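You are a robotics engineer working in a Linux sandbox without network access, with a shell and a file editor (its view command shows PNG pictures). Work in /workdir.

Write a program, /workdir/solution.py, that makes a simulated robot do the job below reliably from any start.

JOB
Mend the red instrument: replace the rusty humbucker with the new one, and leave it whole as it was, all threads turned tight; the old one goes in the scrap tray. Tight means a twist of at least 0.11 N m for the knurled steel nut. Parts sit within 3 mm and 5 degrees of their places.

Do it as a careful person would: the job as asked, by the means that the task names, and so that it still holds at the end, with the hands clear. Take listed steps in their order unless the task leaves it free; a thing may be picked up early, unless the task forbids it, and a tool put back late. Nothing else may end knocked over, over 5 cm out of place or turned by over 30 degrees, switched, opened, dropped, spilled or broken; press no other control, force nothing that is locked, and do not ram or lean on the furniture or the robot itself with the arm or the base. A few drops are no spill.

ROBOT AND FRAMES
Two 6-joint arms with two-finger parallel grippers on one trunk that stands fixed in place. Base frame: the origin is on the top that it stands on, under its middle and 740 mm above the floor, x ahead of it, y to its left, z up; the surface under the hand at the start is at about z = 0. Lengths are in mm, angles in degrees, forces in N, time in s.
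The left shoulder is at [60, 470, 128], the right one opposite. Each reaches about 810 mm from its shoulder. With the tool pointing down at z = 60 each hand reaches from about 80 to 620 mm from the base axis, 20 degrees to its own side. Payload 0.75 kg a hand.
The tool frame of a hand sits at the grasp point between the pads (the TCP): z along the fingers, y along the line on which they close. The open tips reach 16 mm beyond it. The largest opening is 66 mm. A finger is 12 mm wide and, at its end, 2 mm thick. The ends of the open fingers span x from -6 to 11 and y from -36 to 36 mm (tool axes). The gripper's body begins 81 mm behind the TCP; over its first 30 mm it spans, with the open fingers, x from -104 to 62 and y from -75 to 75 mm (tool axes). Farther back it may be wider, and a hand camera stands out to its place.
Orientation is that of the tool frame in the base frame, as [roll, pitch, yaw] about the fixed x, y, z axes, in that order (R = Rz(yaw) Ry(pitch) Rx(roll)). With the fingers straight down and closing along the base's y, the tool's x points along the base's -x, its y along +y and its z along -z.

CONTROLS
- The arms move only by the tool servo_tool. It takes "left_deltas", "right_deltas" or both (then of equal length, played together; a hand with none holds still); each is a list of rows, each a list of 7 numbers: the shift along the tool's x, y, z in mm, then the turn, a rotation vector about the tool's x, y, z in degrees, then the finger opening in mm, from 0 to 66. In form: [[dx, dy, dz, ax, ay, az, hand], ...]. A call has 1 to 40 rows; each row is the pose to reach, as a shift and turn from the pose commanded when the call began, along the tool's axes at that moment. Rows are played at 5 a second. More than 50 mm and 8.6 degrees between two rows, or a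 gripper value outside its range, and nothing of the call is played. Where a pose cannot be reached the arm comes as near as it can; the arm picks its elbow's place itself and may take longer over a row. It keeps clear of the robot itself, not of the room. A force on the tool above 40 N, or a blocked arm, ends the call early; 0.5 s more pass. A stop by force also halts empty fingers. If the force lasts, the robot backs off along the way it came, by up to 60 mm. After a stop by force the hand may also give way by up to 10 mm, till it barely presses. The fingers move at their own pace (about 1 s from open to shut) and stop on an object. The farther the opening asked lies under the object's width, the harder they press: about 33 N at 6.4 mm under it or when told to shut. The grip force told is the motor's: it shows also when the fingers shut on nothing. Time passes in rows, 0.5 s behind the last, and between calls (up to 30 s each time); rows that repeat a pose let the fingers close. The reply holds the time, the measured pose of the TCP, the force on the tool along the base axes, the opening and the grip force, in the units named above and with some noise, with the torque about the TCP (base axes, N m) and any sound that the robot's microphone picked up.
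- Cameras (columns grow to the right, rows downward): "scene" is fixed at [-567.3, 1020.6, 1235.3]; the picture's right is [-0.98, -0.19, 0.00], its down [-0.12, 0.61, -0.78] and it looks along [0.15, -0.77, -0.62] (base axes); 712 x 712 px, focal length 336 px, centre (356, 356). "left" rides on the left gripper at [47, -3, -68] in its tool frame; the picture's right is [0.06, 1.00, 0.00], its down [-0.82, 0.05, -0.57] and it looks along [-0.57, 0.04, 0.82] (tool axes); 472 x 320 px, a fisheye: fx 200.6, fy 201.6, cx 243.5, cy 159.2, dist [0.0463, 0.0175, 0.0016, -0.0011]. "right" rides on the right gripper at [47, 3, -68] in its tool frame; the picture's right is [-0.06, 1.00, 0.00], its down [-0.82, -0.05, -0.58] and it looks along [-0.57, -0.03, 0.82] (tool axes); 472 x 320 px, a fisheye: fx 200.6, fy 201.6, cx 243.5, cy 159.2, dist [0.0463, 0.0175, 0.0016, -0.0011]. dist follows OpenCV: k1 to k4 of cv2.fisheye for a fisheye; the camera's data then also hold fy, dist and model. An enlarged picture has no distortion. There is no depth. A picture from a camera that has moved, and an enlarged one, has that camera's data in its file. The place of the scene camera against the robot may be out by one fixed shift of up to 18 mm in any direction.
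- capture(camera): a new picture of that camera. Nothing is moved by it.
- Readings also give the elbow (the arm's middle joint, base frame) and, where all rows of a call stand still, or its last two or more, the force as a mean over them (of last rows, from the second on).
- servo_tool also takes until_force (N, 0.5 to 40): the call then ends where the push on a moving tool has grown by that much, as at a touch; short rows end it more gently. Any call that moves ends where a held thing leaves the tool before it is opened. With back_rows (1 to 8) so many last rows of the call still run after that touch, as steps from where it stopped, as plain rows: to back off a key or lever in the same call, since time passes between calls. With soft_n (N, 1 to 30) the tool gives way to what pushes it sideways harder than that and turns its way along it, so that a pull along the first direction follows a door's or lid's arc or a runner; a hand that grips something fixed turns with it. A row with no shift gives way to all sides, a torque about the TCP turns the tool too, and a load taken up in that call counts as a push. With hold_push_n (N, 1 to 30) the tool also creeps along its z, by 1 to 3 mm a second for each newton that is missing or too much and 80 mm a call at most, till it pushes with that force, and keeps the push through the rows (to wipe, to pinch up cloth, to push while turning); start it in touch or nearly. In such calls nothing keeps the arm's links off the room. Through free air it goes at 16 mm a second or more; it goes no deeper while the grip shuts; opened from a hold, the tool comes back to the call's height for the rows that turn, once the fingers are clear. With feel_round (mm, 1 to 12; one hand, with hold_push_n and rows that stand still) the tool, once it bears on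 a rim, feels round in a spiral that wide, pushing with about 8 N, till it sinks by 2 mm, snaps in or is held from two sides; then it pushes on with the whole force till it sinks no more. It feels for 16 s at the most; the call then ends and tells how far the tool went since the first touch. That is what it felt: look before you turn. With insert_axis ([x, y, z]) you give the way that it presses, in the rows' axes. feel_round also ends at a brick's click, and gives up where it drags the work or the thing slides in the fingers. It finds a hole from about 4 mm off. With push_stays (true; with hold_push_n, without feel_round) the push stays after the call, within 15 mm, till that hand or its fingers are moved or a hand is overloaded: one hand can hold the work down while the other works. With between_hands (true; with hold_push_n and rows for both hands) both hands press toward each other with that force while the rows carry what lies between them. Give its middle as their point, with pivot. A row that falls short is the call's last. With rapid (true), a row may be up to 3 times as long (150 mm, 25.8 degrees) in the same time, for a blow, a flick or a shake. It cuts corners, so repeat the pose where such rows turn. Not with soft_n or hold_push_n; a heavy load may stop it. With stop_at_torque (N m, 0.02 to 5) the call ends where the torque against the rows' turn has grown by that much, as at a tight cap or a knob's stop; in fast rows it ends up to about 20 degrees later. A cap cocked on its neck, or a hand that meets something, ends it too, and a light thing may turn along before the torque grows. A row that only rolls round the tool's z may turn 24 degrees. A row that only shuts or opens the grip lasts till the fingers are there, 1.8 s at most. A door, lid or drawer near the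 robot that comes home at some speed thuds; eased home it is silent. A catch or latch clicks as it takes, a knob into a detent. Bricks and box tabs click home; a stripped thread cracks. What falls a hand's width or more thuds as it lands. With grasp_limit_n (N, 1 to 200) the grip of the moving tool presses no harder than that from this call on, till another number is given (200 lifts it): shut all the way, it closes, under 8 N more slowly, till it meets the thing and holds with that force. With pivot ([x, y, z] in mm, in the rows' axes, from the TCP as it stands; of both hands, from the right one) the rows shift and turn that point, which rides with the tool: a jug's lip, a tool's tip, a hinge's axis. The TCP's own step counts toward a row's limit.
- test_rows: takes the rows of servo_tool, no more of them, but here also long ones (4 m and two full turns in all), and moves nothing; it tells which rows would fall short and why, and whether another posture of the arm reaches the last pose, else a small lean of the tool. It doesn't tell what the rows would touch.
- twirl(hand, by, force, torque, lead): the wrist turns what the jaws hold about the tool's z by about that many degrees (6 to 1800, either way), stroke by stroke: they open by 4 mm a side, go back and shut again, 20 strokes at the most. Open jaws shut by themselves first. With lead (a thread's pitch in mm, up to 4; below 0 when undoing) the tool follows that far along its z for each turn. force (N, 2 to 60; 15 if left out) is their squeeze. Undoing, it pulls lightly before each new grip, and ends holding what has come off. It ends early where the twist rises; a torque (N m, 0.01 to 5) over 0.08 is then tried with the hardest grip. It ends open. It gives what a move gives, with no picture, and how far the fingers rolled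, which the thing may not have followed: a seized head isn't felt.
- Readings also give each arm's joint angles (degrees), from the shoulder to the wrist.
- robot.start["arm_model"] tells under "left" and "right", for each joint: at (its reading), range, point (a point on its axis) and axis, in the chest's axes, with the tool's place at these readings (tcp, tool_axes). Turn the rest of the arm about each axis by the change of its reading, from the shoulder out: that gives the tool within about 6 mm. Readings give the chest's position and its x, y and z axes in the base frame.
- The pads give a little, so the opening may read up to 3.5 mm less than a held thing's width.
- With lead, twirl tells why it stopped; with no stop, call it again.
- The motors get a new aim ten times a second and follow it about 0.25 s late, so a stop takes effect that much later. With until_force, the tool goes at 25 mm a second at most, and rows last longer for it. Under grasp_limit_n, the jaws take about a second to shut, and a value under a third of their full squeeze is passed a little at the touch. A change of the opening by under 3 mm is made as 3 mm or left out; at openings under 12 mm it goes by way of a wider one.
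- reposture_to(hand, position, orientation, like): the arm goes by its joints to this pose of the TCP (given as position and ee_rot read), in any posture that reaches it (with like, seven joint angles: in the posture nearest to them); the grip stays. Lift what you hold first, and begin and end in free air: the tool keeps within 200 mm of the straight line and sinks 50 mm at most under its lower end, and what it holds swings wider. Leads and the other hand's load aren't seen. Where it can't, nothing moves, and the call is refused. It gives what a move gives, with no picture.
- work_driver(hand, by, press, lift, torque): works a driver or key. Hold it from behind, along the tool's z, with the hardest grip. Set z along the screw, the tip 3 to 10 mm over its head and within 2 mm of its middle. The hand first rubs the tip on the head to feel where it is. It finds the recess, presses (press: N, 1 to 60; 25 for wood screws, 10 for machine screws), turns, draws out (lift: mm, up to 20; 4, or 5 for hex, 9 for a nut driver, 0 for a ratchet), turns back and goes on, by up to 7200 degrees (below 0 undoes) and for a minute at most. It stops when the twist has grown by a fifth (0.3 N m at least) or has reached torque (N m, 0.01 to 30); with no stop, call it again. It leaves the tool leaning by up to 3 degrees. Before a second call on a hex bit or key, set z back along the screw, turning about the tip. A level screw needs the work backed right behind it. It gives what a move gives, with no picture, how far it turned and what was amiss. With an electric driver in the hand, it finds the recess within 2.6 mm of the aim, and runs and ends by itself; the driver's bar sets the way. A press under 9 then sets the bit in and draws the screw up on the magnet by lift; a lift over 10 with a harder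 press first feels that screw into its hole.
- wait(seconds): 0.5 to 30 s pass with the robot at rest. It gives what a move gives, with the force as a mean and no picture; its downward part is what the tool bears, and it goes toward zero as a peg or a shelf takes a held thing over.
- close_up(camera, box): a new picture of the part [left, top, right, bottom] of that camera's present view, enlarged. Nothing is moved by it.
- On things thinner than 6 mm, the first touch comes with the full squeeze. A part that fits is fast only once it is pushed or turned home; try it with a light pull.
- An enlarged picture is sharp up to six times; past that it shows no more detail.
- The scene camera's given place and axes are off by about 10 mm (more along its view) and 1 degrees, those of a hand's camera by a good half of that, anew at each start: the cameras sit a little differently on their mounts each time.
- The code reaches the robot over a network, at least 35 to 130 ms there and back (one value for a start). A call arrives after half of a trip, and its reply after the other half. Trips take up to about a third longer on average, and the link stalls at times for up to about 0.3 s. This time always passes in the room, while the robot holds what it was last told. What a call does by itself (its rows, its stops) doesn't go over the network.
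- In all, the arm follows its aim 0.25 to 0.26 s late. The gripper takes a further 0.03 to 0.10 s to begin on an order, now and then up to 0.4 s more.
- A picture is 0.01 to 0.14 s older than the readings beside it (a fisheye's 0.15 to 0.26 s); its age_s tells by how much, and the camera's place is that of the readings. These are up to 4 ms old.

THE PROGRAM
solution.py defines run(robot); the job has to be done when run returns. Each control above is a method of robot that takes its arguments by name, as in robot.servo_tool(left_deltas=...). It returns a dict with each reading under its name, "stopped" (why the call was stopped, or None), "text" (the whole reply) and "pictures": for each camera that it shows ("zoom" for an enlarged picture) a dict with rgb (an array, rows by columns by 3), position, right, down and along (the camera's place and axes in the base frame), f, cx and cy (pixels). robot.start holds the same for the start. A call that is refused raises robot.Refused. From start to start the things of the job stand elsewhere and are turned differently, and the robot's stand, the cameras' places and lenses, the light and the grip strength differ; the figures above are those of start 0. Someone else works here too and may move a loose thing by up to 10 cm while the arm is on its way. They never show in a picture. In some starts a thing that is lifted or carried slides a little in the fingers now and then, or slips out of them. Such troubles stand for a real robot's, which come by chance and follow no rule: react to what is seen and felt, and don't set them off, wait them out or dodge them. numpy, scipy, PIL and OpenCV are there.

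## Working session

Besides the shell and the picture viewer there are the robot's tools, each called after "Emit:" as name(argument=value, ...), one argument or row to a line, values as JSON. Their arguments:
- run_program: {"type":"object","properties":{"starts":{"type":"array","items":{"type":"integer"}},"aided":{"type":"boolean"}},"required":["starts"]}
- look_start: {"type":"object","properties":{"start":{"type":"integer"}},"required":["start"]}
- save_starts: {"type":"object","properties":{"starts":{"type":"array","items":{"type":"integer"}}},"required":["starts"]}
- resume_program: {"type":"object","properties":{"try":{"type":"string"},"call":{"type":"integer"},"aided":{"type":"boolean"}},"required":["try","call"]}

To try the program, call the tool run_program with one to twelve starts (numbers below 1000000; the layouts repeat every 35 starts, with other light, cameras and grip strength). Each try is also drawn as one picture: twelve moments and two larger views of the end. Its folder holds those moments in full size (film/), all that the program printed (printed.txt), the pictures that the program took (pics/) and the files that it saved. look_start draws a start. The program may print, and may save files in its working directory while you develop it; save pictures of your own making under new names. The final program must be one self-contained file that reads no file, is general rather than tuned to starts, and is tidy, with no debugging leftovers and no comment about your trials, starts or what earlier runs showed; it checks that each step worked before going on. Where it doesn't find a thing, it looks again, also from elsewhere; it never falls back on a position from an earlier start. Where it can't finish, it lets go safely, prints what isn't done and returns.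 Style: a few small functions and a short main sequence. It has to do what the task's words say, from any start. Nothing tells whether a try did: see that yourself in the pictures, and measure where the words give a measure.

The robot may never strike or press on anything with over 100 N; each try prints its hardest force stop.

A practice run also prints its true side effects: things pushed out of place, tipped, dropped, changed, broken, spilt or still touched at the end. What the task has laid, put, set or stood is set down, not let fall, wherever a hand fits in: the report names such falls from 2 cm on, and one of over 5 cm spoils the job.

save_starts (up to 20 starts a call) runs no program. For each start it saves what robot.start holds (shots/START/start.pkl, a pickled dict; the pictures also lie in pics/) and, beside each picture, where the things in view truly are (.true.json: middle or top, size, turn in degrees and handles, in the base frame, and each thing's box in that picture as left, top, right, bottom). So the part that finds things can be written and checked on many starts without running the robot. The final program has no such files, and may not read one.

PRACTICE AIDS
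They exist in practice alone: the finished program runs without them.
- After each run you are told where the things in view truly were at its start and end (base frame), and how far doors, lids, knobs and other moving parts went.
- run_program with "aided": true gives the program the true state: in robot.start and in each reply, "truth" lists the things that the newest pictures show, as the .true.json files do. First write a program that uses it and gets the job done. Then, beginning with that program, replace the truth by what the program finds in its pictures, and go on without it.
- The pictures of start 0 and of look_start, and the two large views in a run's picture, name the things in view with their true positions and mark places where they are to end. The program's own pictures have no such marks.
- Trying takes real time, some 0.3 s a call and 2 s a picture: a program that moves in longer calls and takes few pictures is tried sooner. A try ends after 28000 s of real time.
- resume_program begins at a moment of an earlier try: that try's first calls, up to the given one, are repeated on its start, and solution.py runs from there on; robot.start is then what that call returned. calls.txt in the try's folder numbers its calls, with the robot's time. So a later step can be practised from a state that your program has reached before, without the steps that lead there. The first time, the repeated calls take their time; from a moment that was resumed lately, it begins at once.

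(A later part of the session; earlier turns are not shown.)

```bash
cd /workdir && wc -l dev/*.py && cat dev/a_geo.py dev/b_hand.py
```

```text
   319 dev/a_geo.py
   331 dev/b_hand.py
   247 dev/b_hand_old.py
   160 dev/c_model.py
    26 dev/c_model_old.py
   115 dev/d_find.py
   463 dev/e_job.py
    40 dev/t1.py
    59 dev/t10.py
   115 dev/t11.py
    27 dev/t12.py
    39 dev/t2.py
    77 dev/t3.py
   115 dev/t4.py
   153 dev/t5.py
    13 dev/t6.py
    34 dev/t7.py
    44 dev/t8.py
    42 dev/t9.py
    65 dev/x0.py
   110 dev/z_debug.py
  2594 total
"""Replace the rusty humbucker of the red guitar body with the new one.

The arms' readings are off by millimetres and degrees, so every fine step is
aimed by fitting known outlines (fingers, plate, body, parts) to hand-camera
pictures. Poses are 4x4 matrices; lengths are mm and angles degrees.
"""
from dataclasses import dataclass, replace
from itertools import product

import cv2
import numpy as np
from numpy.linalg import inv, norm
from scipy.ndimage import gaussian_filter1d
from scipy.spatial.transform import Rotation


class Failed(Exception):
    """A step that could not be completed."""


class Lost(Failed):
    """A loose part is not where it should be, or has left the fingers."""


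class Blocked(Failed):
    """A hand has met something on its way."""


# ---------------------------------------------------------------- geometry

def pose(R=np.eye(3), p=(0, 0, 0)):
    M = np.eye(4)
    M[:3, :3], M[:3, 3] = R, p
    return M


def shift(x=0.0, y=0.0, z=0.0):
    return pose(p=(x, y, z))


def spin(x=0.0, y=0.0, z=0.0):
    return pose(Rotation.from_rotvec((x, y, z), degrees=True).as_matrix())


def rotvec(M):
    return Rotation.from_matrix(M[:3, :3]).as_rotvec(degrees=True)


def apply(M, X):
    return np.asarray(X, float) @ M[:3, :3].T + M[:3, 3]


def unit(v):
    return v / (norm(v, axis=-1, keepdims=True) + 1e-12)


def nudge(x, pivot):
    """The motion that turns by x[3:] about pivot and then shifts by x[:3]."""
    return shift(*(pivot + x[:3])) @ spin(*x[3:]) @ shift(*-pivot)


def offset(A, B):
    """Shift and turn, along the common frame's axes, that lead from pose A to pose B."""
    return np.r_[B[:3, 3] - A[:3, 3], rotvec(B @ inv(A))]


def moved(A, x):
    return nudge(np.asarray(x, float), A[:3, 3]) @ A


def heading(M):
    return np.degrees(np.arctan2(M[1, 1], M[0, 1])) - 90


def swing(a, b):
    """The least turn that takes direction a to direction b, as a rotation vector."""
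    axis = np.cross(a, b)
    return unit(axis) * np.degrees(np.arctan2(norm(axis), np.dot(a, b)))


def wrap(angle, period=360):
    return (angle + period / 2) % period - period / 2


def ramp(v, zero, one):
    return np.clip((v - zero) / (one - zero), 0, 1)


def down(point, yaw=0.0):
    """Tool pose with the fingers straight down; at yaw 0 the camera looks along +x."""
    return shift(*point) @ spin(z=yaw) @ spin(y=180)


# ---------------------------------------------------------------- fitting outlines to pictures

def camera_pose(pic):
    axes = np.c_[pic["right"], pic["down"], pic["along"]]
    return pose(Rotation.from_matrix(axes).as_matrix(), pic["position"])


def pixels(lens, v):
    """Where points, given in the camera's frame, lie in its picture."""
    if "dist" not in lens:
        return v[..., :2] / np.maximum(v[..., 2:], 1) * lens["f"] + (lens["cx"], lens["cy"])
    angle = np.arctan2(norm(v[..., :2], axis=-1), v[..., 2])[..., None]
    bent = angle * np.polyval([*lens["dist"][::-1], 1], angle ** 2)
    return unit(v[..., :2]) * bent * (lens["f"], lens["fy"]) + (lens["cx"], lens["cy"])


class View:
    """A picture with the pose of its camera and a mask of what the hand hides."""

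    def __init__(self, pic, camera):
        self.lens, self.camera = pic, camera
        self.rgb = pic["rgb"].astype(np.float32)
        self.hidden = np.zeros(self.rgb.shape[:2], np.uint8)

    def project(self, X):
        return pixels(self.lens, apply(inv(self.camera), X))

    def hide(self, X, margin=4):
        hull = cv2.convexHull(self.project(X).clip(-9999, 9999).astype(np.int32))
        cv2.fillConvexPoly(self.hidden, hull, 1)
        cv2.polylines(self.hidden, [hull], True, 1, 2 * margin)

    def shows(self, X):
        uv = self.project(X)
        inside = ((uv > 3) & (uv < np.array(self.hidden.shape[::-1]) - 4)).all(-1)
        inside &= apply(inv(self.camera), X)[..., 2] > 20
        u, v = np.moveaxis(np.where(inside[..., None], uv, 0).astype(int), -1, 0)
        return inside & (self.hidden[v, u] == 0)

    def colours(self, X):
        """Colours at a 2-D array of points; black where they are not shown."""
        rgb = cv2.remap(self.rgb, self.project(X).astype(np.float32), None, cv2.INTER_LINEAR)
        return rgb * self.shows(X)[..., None]


def colour_steps(rgb, uv, normal, reach, tone):
    """Offsets and weights of the four likeliest edges along each normal."""
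    step = 0.5 if reach < 10 else 1.0
    s = np.arange(-reach - 4, reach + 4.01, step)
    line = (uv[:, None] + normal[:, None] * s[:, None]).astype(np.float32)
    side = (normal[:, None, ::-1] * (1, -1)).astype(np.float32)
    profile = sum(cv2.remap(rgb, line + k * side, None, cv2.INTER_LINEAR, borderMode=cv2.BORDER_REPLICATE)
                  for k in (-1, 0, 1)) / 3
    slope = norm(gaussian_filter1d(profile, 0.8 / step, axis=1, order=1), axis=2) / step
    m = int(3 / step)
    a, b, c = slope[:, m - 1:-m - 1], slope[:, m:-m], slope[:, m + 1:1 - m]
    weight = ((b > a) & (b >= c)) * ramp(b, 2, 8) * tone(profile[:, :-2 * m], profile[:, 2 * m:])
    place = s[m:-m] + step * np.clip(0.5 * (a - c) / np.minimum(a - 2 * b + c, -1e-6), -0.5, 0.5)
    best = np.argsort(-weight * (1 + b / 200), 1)[:, :4]
    return np.take_along_axis(place, best, 1), np.take_along_axis(weight, best, 1)


def measure(views, model, M, pivot, reach):
    """Edges near the model's outline, and how they move with the model's pose."""
    found = [(np.zeros((0, 6)), np.zeros((0, 4)), np.zeros((0, 4)))]
    for view in views:
        for X, along, tone in model(apply(inv(M), view.camera[:3, 3]), view):
            X, along = apply(M, X), along @ M[:3, :3].T
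            shown = view.shows(X)
            if not shown.any():
                continue
            X, along = X[shown], along[shown]
            v, uv = apply(inv(view.camera), X), view.project(X)
            normal = unit(view.project(X + 0.05 * along) - uv)[:, ::-1] * (-1, 1)
            g = np.c_[normal, -(normal * v[:, :2]).sum(1) / v[:, 2]] * view.lens["f"] / v[:, 2:]
            g = g @ view.camera[:3, :3].T
            found.append((np.c_[g, np.radians(np.cross(X - pivot, g))],
                          *colour_steps(view.rgb, uv, normal, reach, tone)))
    return [np.concatenate(part) for part in zip(*found)]


def fit(views, model, M, pivot, sigma, reach, least=30):
    """Adjust the model's pose M until its outline lies on the pictures' edges.

    model(eye, view) lists edges as (points, directions, tone), with the inside
    on their left; sigma is the doubt about M (shift, turn about pivot) and reach
    the first search range in pixels. Returns the pose and the share of the
    visible outline that was matched.
    """
    pivot, total = np.asarray(pivot, float), np.zeros(6)
    prior = np.diag(1 / np.square(sigma))
    rng = np.random.default_rng(0)
    for reach in [r for r in (80, 50, 25, 12, 5) if r <= reach] + [2]:
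        J, place, weight = measure(views, model, nudge(total, pivot) @ M, pivot + total[:3], reach)
        if len(J) < least:
            return M, 0.0
        spread = inv(prior + J.T @ J / len(J) / (reach / 4) ** 2)
        x = rng.multivariate_normal(np.zeros(6), spread, 40 if reach > 2 else 1)
        x[0] = 0
        for width in np.geomspace(reach / 4, max(reach / 10, 0.4), 10):
            miss = place - (x @ J.T)[..., None]
            share = weight * np.exp(-0.5 * (miss / width) ** 2)
            support = share.sum(2) + 0.05
            share /= support[..., None] * (3 * width) ** 2
            pull = (share * miss).sum(2) @ J - (total + x) @ prior
            x += np.linalg.solve((J.T * share.sum(2)[:, None]) @ J + prior, pull[..., None])[..., 0]
        best = np.argmax(np.log(support).sum(1) / 9 - 0.5 * ((total + x) ** 2 @ prior).sum(1))
        total += x[best]
    return nudge(total, pivot) @ M, ((abs(miss[best]) < 1.2) & (weight > 0.2)).any(1).mean()


def polyline(P, spacing, closed=True, trim=0.0):
    """Sample points and directions along a line through the points P."""
    P = np.asarray(P, float)
    X, along = [], []
    for a, b in zip(P, np.roll(P, -1, 0) if closed else P[1:]):
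        d, length = unit(b - a), norm(b - a) - 2 * trim
        n = max(round(length / spacing), 1)
        X += [a + d * (trim + length * (k + 0.5) / n) for k in range(n)]
        along += [d] * n
    return np.array(X), np.array(along)


def at_height(P, z):
    return np.c_[P, np.full(len(P), z)]


def circle(centre, radius, n=36):
    a = np.linspace(0, 2 * np.pi, n, endpoint=False)
    return centre + radius * np.c_[np.cos(a), np.sin(a), 0 * a], np.c_[-np.sin(a), np.cos(a), 0 * a]


def rectangle(x0, x1, y0, y1, z=0.0, spacing=2.0, trim=2.0):
    return polyline(at_height([(x0, y0), (x1, y0), (x1, y1), (x0, y1)], z), spacing, trim=trim)


def prism(rim, low, high, eye):
    """The silhouette of an upright prism as it is seen from above."""
    X, along = rim
    return np.c_[X[:, :2], np.where(np.cross(along, eye - X)[:, 2] < 0, low, high)], along


def facing(rim, eye):
    """The sides of an outline that face the eye."""
    X, along = rim
    keep = np.cross(along, unit(eye - X))[:, 2] < -0.1
    return X[keep], along[keep]


def in_sight(line, eye, corners):
    """The part of a line that a box does not hide from the eye."""
    X, along = line
    t = (np.array([corners.min(0), corners.max(0)])[:, None] - X) / (eye - X + 1e-9)
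    keep = np.maximum(t.min(0).max(1), 0) > t.max(0).min(1)
    return X[keep], along[keep]


def silhouette(points, eye):
    """The outline of a convex body as the eye sees it."""
    rays = points - eye
    ahead = unit(rays.mean(0))
    right = unit(np.cross(ahead, (0.1, 0.2, 1)))
    flat = rays @ np.c_[right, np.cross(right, ahead)] / (rays @ ahead)[:, None]
    return polyline(points[cv2.convexHull(flat.astype(np.float32), returnPoints=False)[:, 0]], 1.3)


def lathed(profile, n=48):
    """Points on a body of revolution with this profile of (radius, height)."""
    return np.concatenate([circle((0, 0, z), radius, n)[0] for radius, z in profile])


def box(x, y, z):
    return np.array([(a, b, c) for a in x for b in y for c in z], float)


# Tones: how well the colours inside and outside of an edge suit it.

def dark_tone(a, b):
    return ramp(a.max(-1), 95, 65) * ramp(b.max(-1) - a.max(-1), 8, 30)


def creamy(c):
    r, g, b = np.moveaxis(c + 1, -1, 0)
    return ramp(g / r, 0.8, 0.88) * ramp(g, 60, 90) * ramp(g / b, 0.9, 0.96)


def reddish(c):
    return ramp(c[..., 0] / (c[..., 1:].max(-1) + 8), 1.25, 1.7)


def yellowish(c):
    r, g, b = np.moveaxis(c + 1, -1, 0)
    return ramp(b / g, 0.62, 0.45) * ramp(g / r, 0.55, 0.65)


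def brownish(c):
    r, g, b = np.moveaxis(cv2.blur(c, (3, 3)) + 1, -1, 0)
    return ramp(abs(r / g - 1.6), 0.5, 0.35) * ramp(abs(g / b - 1.45), 0.4, 0.3) * ramp(g, 130, 105)


def yellow_tone(a, b):
    return ramp(yellowish(a) - yellowish(b), 0.1, 0.5)


def cream_tone(a, b):
    return creamy(a) * (0.3 + 0.7 * ramp(a[..., 1] - b[..., 1], 10, 40))


def silver_tone(a, b):
    return light_tone(a, b) * ramp(a[..., 1] / (a[..., 0] + 1), 0.8, 0.9)


def on_red_tone(a, b):
    return np.maximum(ramp(reddish(b) - reddish(a), 0.2, 0.6), 0.5 * ramp(b.min(-1) - a.max(-1), 20, 60))


def light_tone(a, b):
    return ramp(a[..., 1] - b[..., 1], 8, 30)


def shade_tone(a, b):
    return light_tone(b, a)


def any_tone(a, b):
    return np.ones(a.shape[:-1])

# ---------------------------------------------------------------- the hands

TIP = 16.0                                          # fingertips beyond the TCP
CLEAR = 120.0                                       # the fingertips' height for travel
FINGER = np.array([[11.74, 10.53, -4], [7.7, 1.47, 16.6], [7.84, -0.06, 16],
                   [-1.97, -0.12, 15.9], [-9.25, 1.9, -4]])   # as the hand's camera sees it
KNUCKLE = box((-30, 17), (6, 80), (-38,))
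FRICTION = np.array([0.11, 0.78, 0.42, 0.15, 0.22, 0.17])     # how far it holds each joint back
JOINTS = [0, 1, 3, 4, 5, 6]


def both_sides(points, gap):
    points = points + (0, gap / 2, 0)
    return points, (points * (1, -1, 1))[::-1]


def fingers_model(eye, view):
    return [(*polyline(line, 0.8, closed=False, trim=0.6), dark_tone) for line in both_sides(FINGER, view.gap)]


def hand_shape(gap):
    """Points on the fingers' flanks and on the gripper's body, in the tool frame."""
    flank = [box((-2 - 0.37 * h, 7.8 + 0.19 * h), (0, 2 + 0.44 * h), (TIP - h,)) for h in range(0, 80, 4)]
    return np.concatenate([*both_sides(np.concatenate(flank), gap), box((-104, -20, 62), (-75, 0, 75), (-81,))])


class Arm:
    """One arm, with the sag and friction of its joints allowed for."""

    part = held = None                                         # what it holds, and where in the tool frame

    def __init__(self, robot, side):
        self.robot, self.side, self.team = robot, side, [self]
        start = robot.start
        arm = start["arm_model"][side]
        chest = pose(np.array(start["chest axes"]).T, start["chest position"])
        self.tool = chest @ pose(Rotation.from_matrix(np.array(arm["tool_axes"]).T).as_matrix(), arm["tcp"])
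        axes = unit(np.array(arm["axis"])[JOINTS]) @ chest[:3, :3].T
        self.sense = np.r_[np.ones(5), -np.sign(axes[5] @ self.tool[:3, 2])]    # both wrists undo as they count up
        self.axes, self.rest = axes * self.sense[:, None], np.array(arm["at"])[JOINTS] * self.sense
        self.limits = np.array(arm["range"])[JOINTS]
        self.pivots = apply(chest, arm["point"])[JOINTS]
        self.note(start)
        self.error = np.zeros(6)                               # true pose minus reading
        self.doubt = 1.0                                       # about that: 0 just after a fix, 1 with none
        self.aim, self.opening = self.read, 66.0               # as commanded last
        self.sag = np.array([0, -0.5, 0, 0, 0, 0.0])           # how far weight holds each joint back
        self.friction, self.tuned_at = FRICTION, np.full(6, np.inf)

    def note(self, reply):
        self.readings = {name.removeprefix(self.side + "_"): value for name, value in reply.items()}
        turn = Rotation.from_euler("xyz", self.readings["ee_rot"], degrees=True)
        self.read = pose(turn.as_matrix(), self.readings["position"])
        self.joints = np.array(self.readings["joint angles"])[JOINTS] * self.sense
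        self.gap = self.readings["finger_gap"]

    def call(self, control, **arguments):
        reply = control(**arguments)
        for arm in self.team:
            arm.note(reply)
        return reply

    @property
    def pose(self):
        return moved(self.read, self.error)

    def reading_for(self, goal):
        return pose(spin(*-self.error[3:])[:3, :3] @ goal[:3, :3], goal[:3, 3] - self.error[:3])

    def forward(self, q):
        """Tool pose and Jacobian at the joint angles q."""
        M, axes, pivots = np.eye(4), [], []
        for axis, pivot, angle in zip(self.axes, self.pivots, q - self.rest):
            axes.append(M[:3, :3] @ axis)
            pivots.append(apply(M, pivot))
            M = M @ nudge(np.r_[0, 0, 0, axis * angle], pivot)
        M = M @ self.tool
        return M, np.r_[np.radians(np.cross(axes, M[:3, 3] - pivots)).T, np.transpose(axes)]

    def solve(self, read, q=None, margin=0.0):
        """Joint angles that give this reading, or None where it is out of reach."""
        q = np.array(self.joints if q is None else q, float)
        for _ in range(40):
            M, J = self.forward(q)
            step = np.linalg.lstsq(J, offset(M, read), rcond=1e-6)[0]
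            q += step / max(1, abs(step).max() / 12)
            if abs(step).max() < 1e-3:
                q[5] = wrap(q[5])
                return q if ((q > self.limits[:, 0] + margin) & (q < self.limits[:, 1] - margin)).all() else None
        return None

    def rows(self, aims):
        return {f"{self.side}_deltas": [[*map(float, (*M[:3, 3], *rotvec(M), self.opening))]
                                        for M in inv(self.aim) @ np.array(aims)]}

    def can_reach(self, goal):
        """Whether the arm gets to the goal from above, clear of the robot's own body."""
        way = [self.reading_for(M) for M in (shift(x=-8) @ raised(goal), goal @ shift(z=-60), goal @ shift(z=4))]
        if any(self.solve(M, margin=6) is None for M in way):
            return False
        return "every row is in reach" in self.robot.test_rows(**self.rows(way))["text"]

    def play(self, aims, opening=None, **options):
        """Command these poses, one a row; returns the reply."""
        self.opening = self.opening if opening is None else opening
        before, way = self.read, offset(self.aim, aims[0])
        n = int(max(norm(way[:3]) / 40, norm(way[3:]) / 7)) + 1
        lead_in = [moved(self.aim, way * k / n) for k in range(1, n)]
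        reply = self.call(self.robot.servo_tool, **self.rows(lead_in + aims), **options)
        self.aim, way = aims[-1], offset(before, self.read)
        self.doubt = min(1.0, self.doubt + norm(way[:3]) / 300 + norm(way[3:]) / 900)
        short = "out of reach" in reply["text"] and norm(offset(self.read, self.aim))
        if reply["stopped"] or short or "hold_push_n" in options:
            self.anchor()
        if self.part and self.gap < self.part.width - 2.5:
            lost, self.part = self.part, None
            lost.pose = self.pose @ self.held
            raise Lost(f"the {lost.name} slipped out of the fingers")
        if short > 15:
            raise Blocked(f"the {self.side} hand fell short of its goal")
        if reply["stopped"] and not options:
            raise Blocked(f"the {self.side} hand met something on its way")
        return reply

    def strain(self):
        """The joint angles, and how far the command pulls at each joint beyond its weight."""
        q, aimed = self.solve(self.read), self.solve(self.aim)
        return (self.joints, np.zeros(6)) if q is None or aimed is None else (q, aimed - q - self.sag)

    def relaxed(self):
        """A command that holds the arm where it is, with no joint about to slip."""
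        q, strain = self.strain()
        return self.forward(q + self.sag + strain.clip(-0.3 * self.friction, 0.3 * self.friction))[0]

    def anchor(self):
        """Command afresh the pose that leaves the arm where it is, free of strain."""
        self.aim = self.forward(self.strain()[0] + self.sag)[0]
        angles = Rotation.from_matrix(self.aim[:3, :3]).as_euler("xyz", degrees=True)
        try:
            self.call(self.robot.reposture_to, hand=self.side, position=self.aim[:3, 3].tolist(),
                      orientation=angles.tolist(), like=self.readings["joint angles"])
        except self.robot.Refused:
            self.aim = self.read

    def tune(self):
        """In free air: swing each joint to and fro to learn its sag and friction in this posture."""
        self.anchor()
        q, sway, lags = self.solve(self.aim), (3 * FRICTION + 2) * (1, -1, 1, 1, 1, 1), []
        for steps in 2 * [(0.3, 0.6, 1, 1), (0.7, 0.4, 0, 0)]:
            self.play([self.forward(q + k * sway)[0] for k in steps])
            lags.append(self.strain()[1] + self.sag)
        felt = (np.mean(lags[::2], 0) - np.mean(lags[1::2], 0)) / 2 * np.sign(sway)
        self.friction = np.clip((FRICTION + 2 * felt) / 3, 0.8 * FRICTION, 1.6 * FRICTION)
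        self.sag, self.tuned_at = np.mean(lags, 0), q

    def move(self, goal, opening=None, pace=30.0, insist=False, **options):
        """One straight move; False if it ended at a touch."""
        target, friction = self.reading_for(goal), self.friction
        way = offset(self.read, target)
        (q0, strain), q1 = self.strain(), self.solve(target)
        near = self.solve(moved(target, -way * min(1, 8 / (norm(way) + 1e-9))), q1)
        if q1 is None or near is None:
            raise Failed(f"the {self.side} hand cannot reach {goal[:3, 3].round()}")
        if abs(q1[5] - q0[5]) > 120:
            self.roll(q1[5])
            return self.move(goal, opening, pace, **options)
        sense = np.sign(q1 - near) * (abs(q1 - near) > friction / 4)
        lead = np.where(sense, sense * np.clip(sense * strain * insist, friction, 1.6 * friction),
                        strain.clip(-0.3 * friction, 0.3 * friction))
        end = self.forward(q1 + self.sag + lead)[0]
        first = moved(self.read, offset(target, end)) if norm(way[:3]) < 60 else self.aim
        way = offset(first, end)
        n = int(np.ceil(max(norm(way[:3]) / pace, norm(way[3:]) / 6, 1)))
        aims = [moved(first, way * min(k / n, 1)) for k in range(n + 2)]
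        for k in range(0, len(aims), 34):
            if self.play(aims[k:k + 34], opening, **options)["stopped"]:
                return False
        if not options:
            q = self.strain()[0]
            self.sag += 0.3 * (sense * (q - q0) > 2 * friction) * np.clip(q1 - q, -friction, friction)
        return True

    def feel(self, goal, force):
        """Move slowly toward the goal; False if something stands in the way."""
        for _ in range(3):
            before = self.pose
            if self.move(goal, pace=4, until_force=force):
                return True
            if norm(offset(before, self.pose)[:3]) < 2:
                break
        return False

    def reach(self, goal, within=(0.8, 1.5), point=(0, 0, TIP)):
        """Move gently, and correct until a point of the tool lies within (sideways, height) of its goal."""
        if not self.feel(goal, 14):
            raise Blocked(f"the {self.side} hand met something on its way")
        for _ in range(12):
            miss = offset(self.pose @ shift(*point), goal @ shift(*point))
            if norm(miss[:2]) < within[0] and abs(miss[2]) < within[1]:
                return
            J = self.forward(self.joints)[1]
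            J_point = J + np.r_[np.radians(np.cross(J[3:].T, self.pose[:3, :3] @ point)).T, 0 * J[3:]]
            across = abs(unit(J[:3, 0]) @ miss[:3])
            used = np.ones(6)
            if norm(miss) < 5:                      # joints move in jerks: leave alone those that are right
                used[1] = abs(np.linalg.solve(J_point, miss)[1]) > 0.4
                if across < 0.5 * within[0]:
                    used[[0, 3, 5]] = 0
                elif norm(miss[:2]) ** 2 - across ** 2 < (0.5 * within[0]) ** 2 and abs(miss[2]) < within[1]:
                    used[[1, 2, 4]] = 0
            weights = np.array([1, 1, 1, 0.3, 0.3, 0.3])
            dq = np.linalg.lstsq(J_point * used * weights[:, None], miss * weights, rcond=1e-6)[0]
            self.move(moved(self.pose, J @ dq), pace=4, insist=True)

    def travel(self, goal, opening=None):
        """Go to a pose by way of the free air over everything on the bench."""
        if norm(offset(self.pose, goal) * (1, 1, 0, 1, 1, 1)) > 20:
            self.rise()
            self.move(raised(goal), opening)
            if abs(self.joints - self.tuned_at)[1:3].max() > 30 and self.pose[0, 3] > 190:
                self.tune()
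        self.move(goal, opening, pace=15)

    def rise(self):
        if raised(self.pose)[2, 3] > self.pose[2, 3] + 5:
            self.move(raised(self.pose), pace=15)

    def press(self, force, seconds=1.0, **options):
        """Bear down with this force."""
        return self.play([self.aim] * round(5 * seconds), hold_push_n=force, **options)

    def grip(self, opening):
        self.play([self.relaxed()] * 2, opening)
        return self.gap

    def roll(self, to, rise=0.0):
        """Turn the last joint alone to this angle."""
        by, start = self.joints[5] - to, self.relaxed()
        n = max(int(np.ceil(abs(by) / 23)), 1)
        self.play([start @ shift(z=-rise * k / n) @ spin(z=by * k / n) for k in range(n + 1)])



def raised(M):
    """The tool pose M, lifted to the height for travel."""
    return shift(z=max(0.0, CLEAR - apply(M, (0, 0, TIP))[2])) @ M


class Hand(Arm):
    """An arm with its camera, by which it corrects its own pose and finds parts."""

    def __init__(self, robot, side):
        super().__init__(robot, side)
        self.lens = robot.start["pictures"][side]
        self.mount = inv(self.read) @ camera_pose(self.lens)   # the camera as the robot reports it
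        self.eye = self.mount                                  # the camera as it really sits

    def picture(self, low, high, subject=None):
        """A sharp picture of this part of the view, with the fingers and their load masked."""
        pic = self.robot.close_up(camera=self.side, box=[int(v) for v in (*low, *high)])["pictures"]["zoom"]
        self.read = camera_pose(pic) @ inv(self.mount)
        view = View(pic, self.pose @ self.eye)
        view.gap = self.gap
        for finger in both_sides(np.r_[FINGER, KNUCKLE], self.gap):
            view.hide(apply(self.pose, finger))
        if self.part and self.part is not subject:
            view.hide(apply(self.pose @ self.held, self.part.hull))
        return view

    def look(self, points, margin, subject=None):
        uv = pixels(self.lens, apply(inv(self.pose @ self.eye), points))
        size = np.array(self.lens["rgb"].shape[1::-1])
        middle = np.clip((uv.min(0) + uv.max(0)) / 2, 50, size - 50)
        half = np.minimum(np.minimum(middle, size - middle), np.clip(np.ptp(uv, axis=0).max() / 2 + margin, 30, 130))
        return self.picture(middle - half, middle + half, subject)

    def look_around(self):
        return [self.picture((left, 10), (left + 230, 240)) for left in (20, 225)]

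    def calibrate(self):
        """Find how the camera really sits, from the fingers at two openings."""
        views = []
        for opening in (24.0, 66.0):
            self.grip(opening)
            views.append(self.look(apply(self.pose, np.concatenate(both_sides(FINGER, self.gap))), 30))
            views[-1].camera = self.mount
            views[-1].hidden[:] = 0
        M, share = fit(views, fingers_model, np.eye(4), self.mount[:3, 3], (6, 5, 6, 0.5, 0.5, 0.5), 80)
        if share > 0.7:
            self.eye = inv(M) @ self.mount
        return share > 0.7

    def fix(self, model, M, views=None):
        """Correct the hand's pose by pictures of a model that is known to stand at M."""
        views, tries = views or self.look_around(), []
        for doubt in sorted({min(self.doubt, 0.4), 1.0}):
            sigma = np.r_[[1 + 9 * doubt] * 3, [0.4 + 4 * doubt] * 3]
            tries.append(fit(views, model, M, self.pose[:3, 3], sigma, 12 + 70 * doubt, least=110))
            if tries[-1][1] > 0.88:
                break
        seen, share = max(tries, key=lambda found: found[1])
        if share > 0.68:
            correction = M @ inv(seen)
            self.error, self.doubt = offset(self.read, correction @ self.pose), 0.0
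            for view in views:
                view.camera = correction @ view.camera
        return share > 0.68

    def match(self, part, guesses, doubt, tilt):
        """Fit a part to one picture from each of these poses: a list of (pose, share of outline matched)."""
        hull = apply(guesses[0], part.hull)
        distance = norm(hull.mean(0) - (self.pose @ self.eye)[:3, 3])
        view = self.look(hull, 8 + 400 * doubt / distance, part)
        sigma = (doubt, doubt, doubt, tilt, tilt, tilt if part.round else max(tilt, 1 + doubt))
        reach = 12 + 3 * doubt * view.lens["f"] / distance
        return [part.fit(view, M, sigma, reach) for M in guesses]

    def see(self, part, M, doubt, tilt=3.0):
        """The pose of a part that lies within about doubt mm of M, or None."""
        [(seen, share)] = self.match(part, [M], doubt, tilt)
        return seen if share > part.share else None

    def see_held(self, watcher=None):
        """Find again how the held part sits in the fingers."""
        for doubt, tilt in ((2, 3), (6, 12)):
            seen = (watcher or self).see(self.part, self.pose @ self.held, doubt, tilt)
            if seen is not None:
                self.held = inv(self.pose) @ seen
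                return True
        return False
```

```bash
cd /workdir && cat dev/c_model.py
```

```text
# ---------------------------------------------------------------- shapes of the instrument and its parts
# The instrument's frame has its origin on the bench under the humbucker, x toward
# the thumb rest and y toward the neck pocket. A loose part's origin is under its middle.

BODY_TOP, PLATE_TOP, BUSH_TOP, KNOB_SEAT, SHAFT_TOP = 50.0, 52.0, 61.0, 62.0, 73.2
PLATE = at_height([
    (94.0, -25.0), (94.9, -21.0), (94.4, -9.2), (91.9, 12.4), (89.5, 24.1), (87.2, 27.5), (80.0, 31.0),
    (66.7, 34.9), (55.1, 37.3), (45.3, 37.9), (-13.9, 38.1), (-37.5, 40.2), (-44.5, 44.1), (-52.8, 60.0),
    (-60.9, 86.4), (-66.9, 101.0), (-71.1, 105.1), (-80.9, 105.5), (-96.4, 102.8), (-107.6, 99.2),
    (-111.8, 95.2), (-117.2, 80.4), (-122.8, 59.4), (-126.3, 44.0), (-127.4, 34.3), (-127.4, 14.5),
    (-126.6, -15.0), (-125.6, -30.8), (-124.0, -36.5), (-119.5, -40.4), (-110.2, -43.7), (-100.4, -45.4),
    (-88.6, -45.8), (15.9, -46.2), (55.4, -45.6), (67.1, -44.5), (78.2, -40.0), (88.9, -31.2)], PLATE_TOP)
BODY = at_height([
    (-75, 139), (-104, 122), (-122, 94), (-131, 38), (-130, -44), (-145, -94), (-150, -150), (-144, -186),
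    (-122, -230), (-102, -244), (54, -244), (100, -220), (131, -190), (138, -130), (130, -14), (120, 14),
    (96, 34), (14, 50), (9, 99), (-31, 108)], BODY_TOP)
POSTS = np.array([(-89.0, 78.0), (-96.0, 28.0), (-100.0, -20.0)])
FITTINGS = [circle((*post, SHAFT_TOP), 5, 8)[0] for post in POSTS] + [
    rectangle(*sides, 66, trim=0)[0] for sides in (
        (-43, -23, -274, -228), (-127, -85, -77, -57), (85, 132, -112, -92),     # clamps
        (-40, 40, -178, -138), (-44, 44, -120, -74))]                            # bridge and its pickup
CAVITY = rectangle(-43.35, 43.35, -19.6, 19.4, BODY_TOP)
PICKUP_SEAT = shift(z=36)
PICKUP_RIM = rectangle(-34.8, 34.8, -18.8, 18.8, trim=5)
POLE_PITCH = 10.19
POLES = [circle((POLE_PITCH * (k - 2.5), y, 26.64), 2.56, 12) for k in range(6) for y in (-9.19, 9.19)]
POLES = [np.concatenate(part) for part in zip(*POLES)]
PICKUP_HULL = np.r_[box((-35, 35), (-19, 19), (0, 26.3)), box((-43, 43), (-7, 7), (0, 3))]
NUT_HULL = lathed([(8.22, 0), (8.56, 0.34), (8.56, 7.66), (8.22, 8)])
KNOB_HULL = lathed([(10.35, 0), (10.13, 14.5), (8, 15.9), (5.5, 17), (3, 17.7)])
PLATE_RIM = polyline(PLATE, 2.0)
WINDOW = rectangle(-36.1, 36.1, -20.05, 20.05, PLATE_TOP, trim=4)
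REST_FOOT = rectangle(61.3, 71, -29, 24, PLATE_TOP, trim=4)


def plate_edges(eye):
    """The plate's rim, where the thumb rest does not hide it, and the foot of the thumb rest."""
    return [(*in_sight(PLATE_RIM, eye, box((59, 73), (-30, 25), (52, 67))), cream_tone),
            (*facing(REST_FOOT, eye), shade_tone)]


def plate_model(eye, view):
    return plate_edges(eye) + [(*circle((*post, PLATE_TOP), 5.23, 24), shade_tone) for post in POSTS]


def body_model(eye, view):
    """Bridge pickup, bridge and neck pocket."""
    return [(*rectangle(-34.1, 34.5, -115.4, -78.2, 60.3), silver_tone),
            (*rectangle(-39.9, 39.6, -177.5, -138.2, 53.3), silver_tone),
            (*polyline(at_height([(-30.1, 100), (-30.1, 46.6), (10, 46.6)], BODY_TOP), 2, False, 2), on_red_tone)]


def posts_model(eye, view):
    return [(*circle((*POSTS[2], BUSH_TOP), 2.95, 16), shade_tone),
            *[(*circle((*post, SHAFT_TOP), 2, 16), any_tone) for post in POSTS[:2]]]


def closed_model(eye, view):
    return body_model(eye, view) + plate_edges(eye) + [(*facing(WINDOW, eye), shade_tone)]


def open_model(eye, view):
    return body_model(eye, view) + posts_model(eye, view) + [(*CAVITY, any_tone)]


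def pickup_model(eye, view, tone):
    if unit(eye - (0, 0, 26))[2] < 0.25:
        return []
    X, along = prism(PICKUP_RIM, 0, 25.9, eye)
    return [(*POLES, tone), (X[X[:, 2] > 0], along[X[:, 2] > 0], any_tone)]


def new_model(eye, view):
    return pickup_model(eye, view, light_tone)


def rusty_model(eye, view):
    return pickup_model(eye, view, shade_tone)


def nut_model(eye, view):
    face = (0, 0, 8 * (eye[2] > 4))
    bore = circle(face, 5.0) if abs(unit(eye - face)[2]) > 0.2 else circle(face, 5.0, 0)
    return [(*silhouette(NUT_HULL, eye), shade_tone), (*bore, any_tone), (*facing(circle(face, 8.22, 48), eye), any_tone)]


def knob_model(eye, view):
    rims = [(10.13, 14.5), (10.3, 12.4)] + [(10.35, 0)] * int(eye[2] < 0)
    return [(*silhouette(KNOB_HULL, eye), any_tone),
            *[(*facing(circle((0, 0, z), radius, 60), eye), any_tone) for radius, z in rims]]


def tray_model(eye, view):
    X, along = prism(rectangle(-65, 65, -65, 65, spacing=3, trim=12), 0, 30, eye)
    return [(X, along, yellow_tone)]


@dataclass(eq=False)
class Part:
    """A loose part: how it looks, how it is held, and where it was seen last."""
    name: str
    model: object                   # its edges, for fitting
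    hull: np.ndarray                # points that enclose it
    likeness: object                # how much a colour speaks for it; None if no colour does
    turns: tuple                    # the turns about the upright that leave it looking the same
    tilts: tuple = ()               # how it may lie after a fall
    width: float = 0.0              # the opening that reads when it is held
    grasp: np.ndarray = None        # the tool's pose on it
    slide: float = 0.0              # how far along it the fingers may also take it
    share: float = 0.6              # so much of its outline must be seen
    slack: float = 4.5              # so far above its seat it may seem to be when it is in
    seat: np.ndarray = None         # its place on the instrument
    pose: np.ndarray = None
    leads: tuple = ()               # where earlier searches took it to be

    @property
    def round(self):
        return len(self.turns) > 4

    @property
    def top(self):
        return self.hull[:, 2].max()

    @property
    def middle(self):
        return (self.hull.min(0) + self.hull.max(0)) / 2

    @property
    def footprint(self):
        points = self.hull[:, :2].astype(np.float32)
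        return cv2.convexHull(points)[:, 0] if np.ptp(self.hull[:, 2]) else points

    def fit(self, view, M, sigma, reach):
        """Its pose near M in a view, and the share matched; a row of poles may have been matched one off."""
        best = fit([view], self.model, M, apply(M, self.middle), sigma, reach)
        for x in (POLE_PITCH, -POLE_PITCH) if self.slide else ():
            while 0.4 < best[1] < 0.9:
                M = best[0] @ shift(x=x)
                other = fit([view], self.model, M, apply(M, self.middle), (1, 1, 2, 2, 2, 1), 12)
                if other[1] < best[1] + 0.03:
                    break
                best = other
        return best

    def outline(self):
        """The outline of its top, as it lies."""
        points = apply(self.pose, self.hull)
        return at_height(cv2.convexHull(points[:, :2].astype(np.float32))[:, 0], points[:, 2].max())


ANY_TURN = tuple(range(-180, 180, 30))
NEW = Part("new humbucker", new_model, PICKUP_HULL, None, (0, 180), (25,), 37.4, down((0, 0, 17.5 + TIP)), 24)
RUSTY = replace(NEW, name="rusty humbucker", model=rusty_model, likeness=brownish)
NUT = Part("nut", nut_model, NUT_HULL, None, ANY_TURN, (25, 90), 16.0, down((0, 0, 2 + TIP)), share=0.5, slack=2.2)
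KNOB = Part("knob", knob_model, KNOB_HULL, None, ANY_TURN, (25, 90, 180), 20.0, down((0, 0, 4 + TIP)))
TRAY = Part("scrap tray", tray_model, box((-65, 65), (-65, 65), (0, 30)), yellowish, (0, 90, 180, 270))
THUMB_REST = shift(65.5, 4, 56.5) @ spin(x=-30) @ down((0, 0, TIP), -90)
COVER = Part("scratch plate", plate_model, PLATE, creamy, (0,), (12,), 11.2, THUMB_REST)
```

```bash
cd /workdir && cat dev/d_find.py
```

```text
# ---------------------------------------------------------------- finding things on the bench

CELL = 2.0                          # of the map of the bench within the arms' reach
GRID = np.stack(np.meshgrid(np.arange(0, 680, CELL), np.arange(-600, 600, CELL), indexing="ij"), -1)


def cells(points):
    return np.round((np.asarray(points)[..., :2] - GRID[0, 0]) / CELL).astype(np.int32)[..., ::-1]


def at(chart, point):
    """What a map holds at a point."""
    return chart[tuple(np.clip(cells(point)[::-1], 0, np.array(chart.shape) - 1))]


def covered(outlines):
    """The map's cells that lie inside of these outlines."""
    mask = np.zeros(GRID.shape[:2], np.uint8)
    for outline in outlines:
        cv2.fillPoly(mask, [cells(outline)], 1)
    return mask > 0


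def top_view(views, height):
    """The pictures as one map, with what they show taken to lie at this height; black where unseen."""
    X = np.dstack([GRID, np.broadcast_to(height, GRID.shape[:2])])
    rgb = np.zeros(X.shape, np.float32)
    for view in views:
        rgb = np.where(rgb.any(-1, keepdims=True), rgb, view.colours(X))
    return rgb


def oddness(rgb, half):
    """How much each colour of a map differs from the usual one round it, unless it is the body's red."""
    seen = rgb.any(-1, keepdims=True)
    usual = cv2.medianBlur(np.where(seen, rgb, np.median(rgb[seen[..., 0]], 0)).astype(np.uint8), 2 * half + 1)
    red = ramp(rgb[..., 0] / (rgb[..., 1:].max(-1) + 8), 1.7, 2.1)
    return ramp(norm(np.log((rgb + 20) / (usual + 20.0)), axis=-1), 0.1, 0.8) * (1 - red)


def likely_places(rgb, part, allowed, count):
    """Where, and how turned, the part's footprint stands out most from its surroundings."""
    seen = rgb.any(-1).astype(np.float32)
    half = int(norm(part.footprint, axis=1).max() / CELL) + 8
    likeness = (part.likeness(rgb) if part.likeness else oddness(rgb, half)).astype(np.float32) * seen
    yaws = [0] if part.round else np.arange(0, 360 / len(part.turns), 10)
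    scores = []
    for yaw in yaws:
        inside = np.zeros((2 * half + 1,) * 2, np.float32)
        outline = apply(spin(z=yaw), at_height(part.footprint, 0))[:, 1::-1] / CELL + half
        cv2.fillPoly(inside, [np.round(16 * outline).astype(np.int32)], 1, shift=4)
        ring = cv2.dilate(inside, np.ones((11, 11))) - cv2.dilate(inside, np.ones((3, 3)))
        (a, shown), (b, around) = [[cv2.filter2D(m, -1, k / k.sum(), borderType=cv2.BORDER_CONSTANT)
                                    for m in (likeness, seen)] for k in (inside, ring)]
        scores.append((a / (shown + 0.01) - b / (around + 0.01)) * ramp(shown, 0.4, 0.9) * (around > 0.3))
    best, score = np.argmax(scores, 0), np.max(scores, 0) * allowed
    for _ in range(count):
        cell = np.unravel_index(score.argmax(), score.shape)
        if score[cell] < 0.05:
            return
        yield shift(*GRID[cell]) @ spin(z=yaws[best[cell]])
        score[norm(GRID - GRID[cell], axis=-1) < 0.7 * half * CELL] = 0


def lookouts(hand, near):
    """Poses from which the hand's camera sees the bench round a point, then farther off."""
    side = 1 if hand.side == "left" else -1
    for dx, dy, lean in ((0, 0, 15), (0, 20, -32), (70, -40, 25), (0, -130, 0), (0, 130, -10),
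                         (0, -130, -32), (90, 130, 25)):
        x, y = np.clip(near[0], 250, 310) + dx, side * np.clip(side * near[1] + dy, 80, 420)
        lookout = down((x, y, 200)) @ spin(y=-lean)
        if hand.solve(hand.reading_for(lookout), margin=12) is not None:
            yield lookout


def clearance(points, obstacles):
    """How far the points stay from upright obstacles, each given by the outline of its top."""
    room = np.inf
    for outline in obstacles:
        polygon = outline[:, :2].astype(np.float32)
        for x, y, _ in points[points[:, 2] < outline[0, 2] + 1]:
            room = min(room, -cv2.pointPolygonTest(polygon, (x, y), True))
    return room


def postures(part, M, floor):
    """The ways that a part may have come to rest near M: upright, aslant, on its side, upside down."""
    tilts = [tilt * way for tilt in part.tilts if part.pose is not None for way in circle(0, 1, 8)[0]]
    for tilt in [(0, 0, 0), *tilts]:
        lying = spin(z=heading(M)) @ spin(*tilt)
        across = apply(M, part.middle)[:2] - apply(lying, part.middle)[:2]
        yield shift(*across, floor - apply(lying, part.hull)[:, 2].min()) @ lying


def lean_of(M):
    """The turn that would point the tool straight down."""
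    return swing(M[:3, 2], (0, 0, -1))


def grasps(part, floor):
    """Ways to take a part as it lies, the plainest first: (awkwardness, its pose as turned, the tool's pose)."""
    found, shape, pinch = [], hand_shape(part.width + 12), np.array([0, 0, TIP - 3])
    slides = np.unique(np.linspace(-part.slide, part.slide, 5))
    rolls = (0, 11, -11, 22, -22) if part.slide else (0,)
    for turn, slide, pitch, roll in product(part.turns, slides, range(-180, 180, 15), rolls):
        lying = part.pose @ spin(z=turn)
        goal = lying @ shift(x=slide) @ part.grasp @ nudge(np.r_[0, 0, 0, roll, 0, 0], pinch)
        goal = goal @ nudge(np.r_[0, 0, 0, 0, pitch, 0], pinch)
        lean, lift = norm(lean_of(goal)), floor + 1.5 - apply(goal, shape)[:, 2].min()
        if lean < 52 and lift < 7:
            cost = abs(slide) / 12 + abs(pitch) / 12 + abs(roll) / 4 + lean / 40 + abs(wrap(heading(goal))) / 200
            found.append((cost, lying, shift(z=max(0, lift)) @ goal))
    return sorted(found, key=lambda way: way[0])
```

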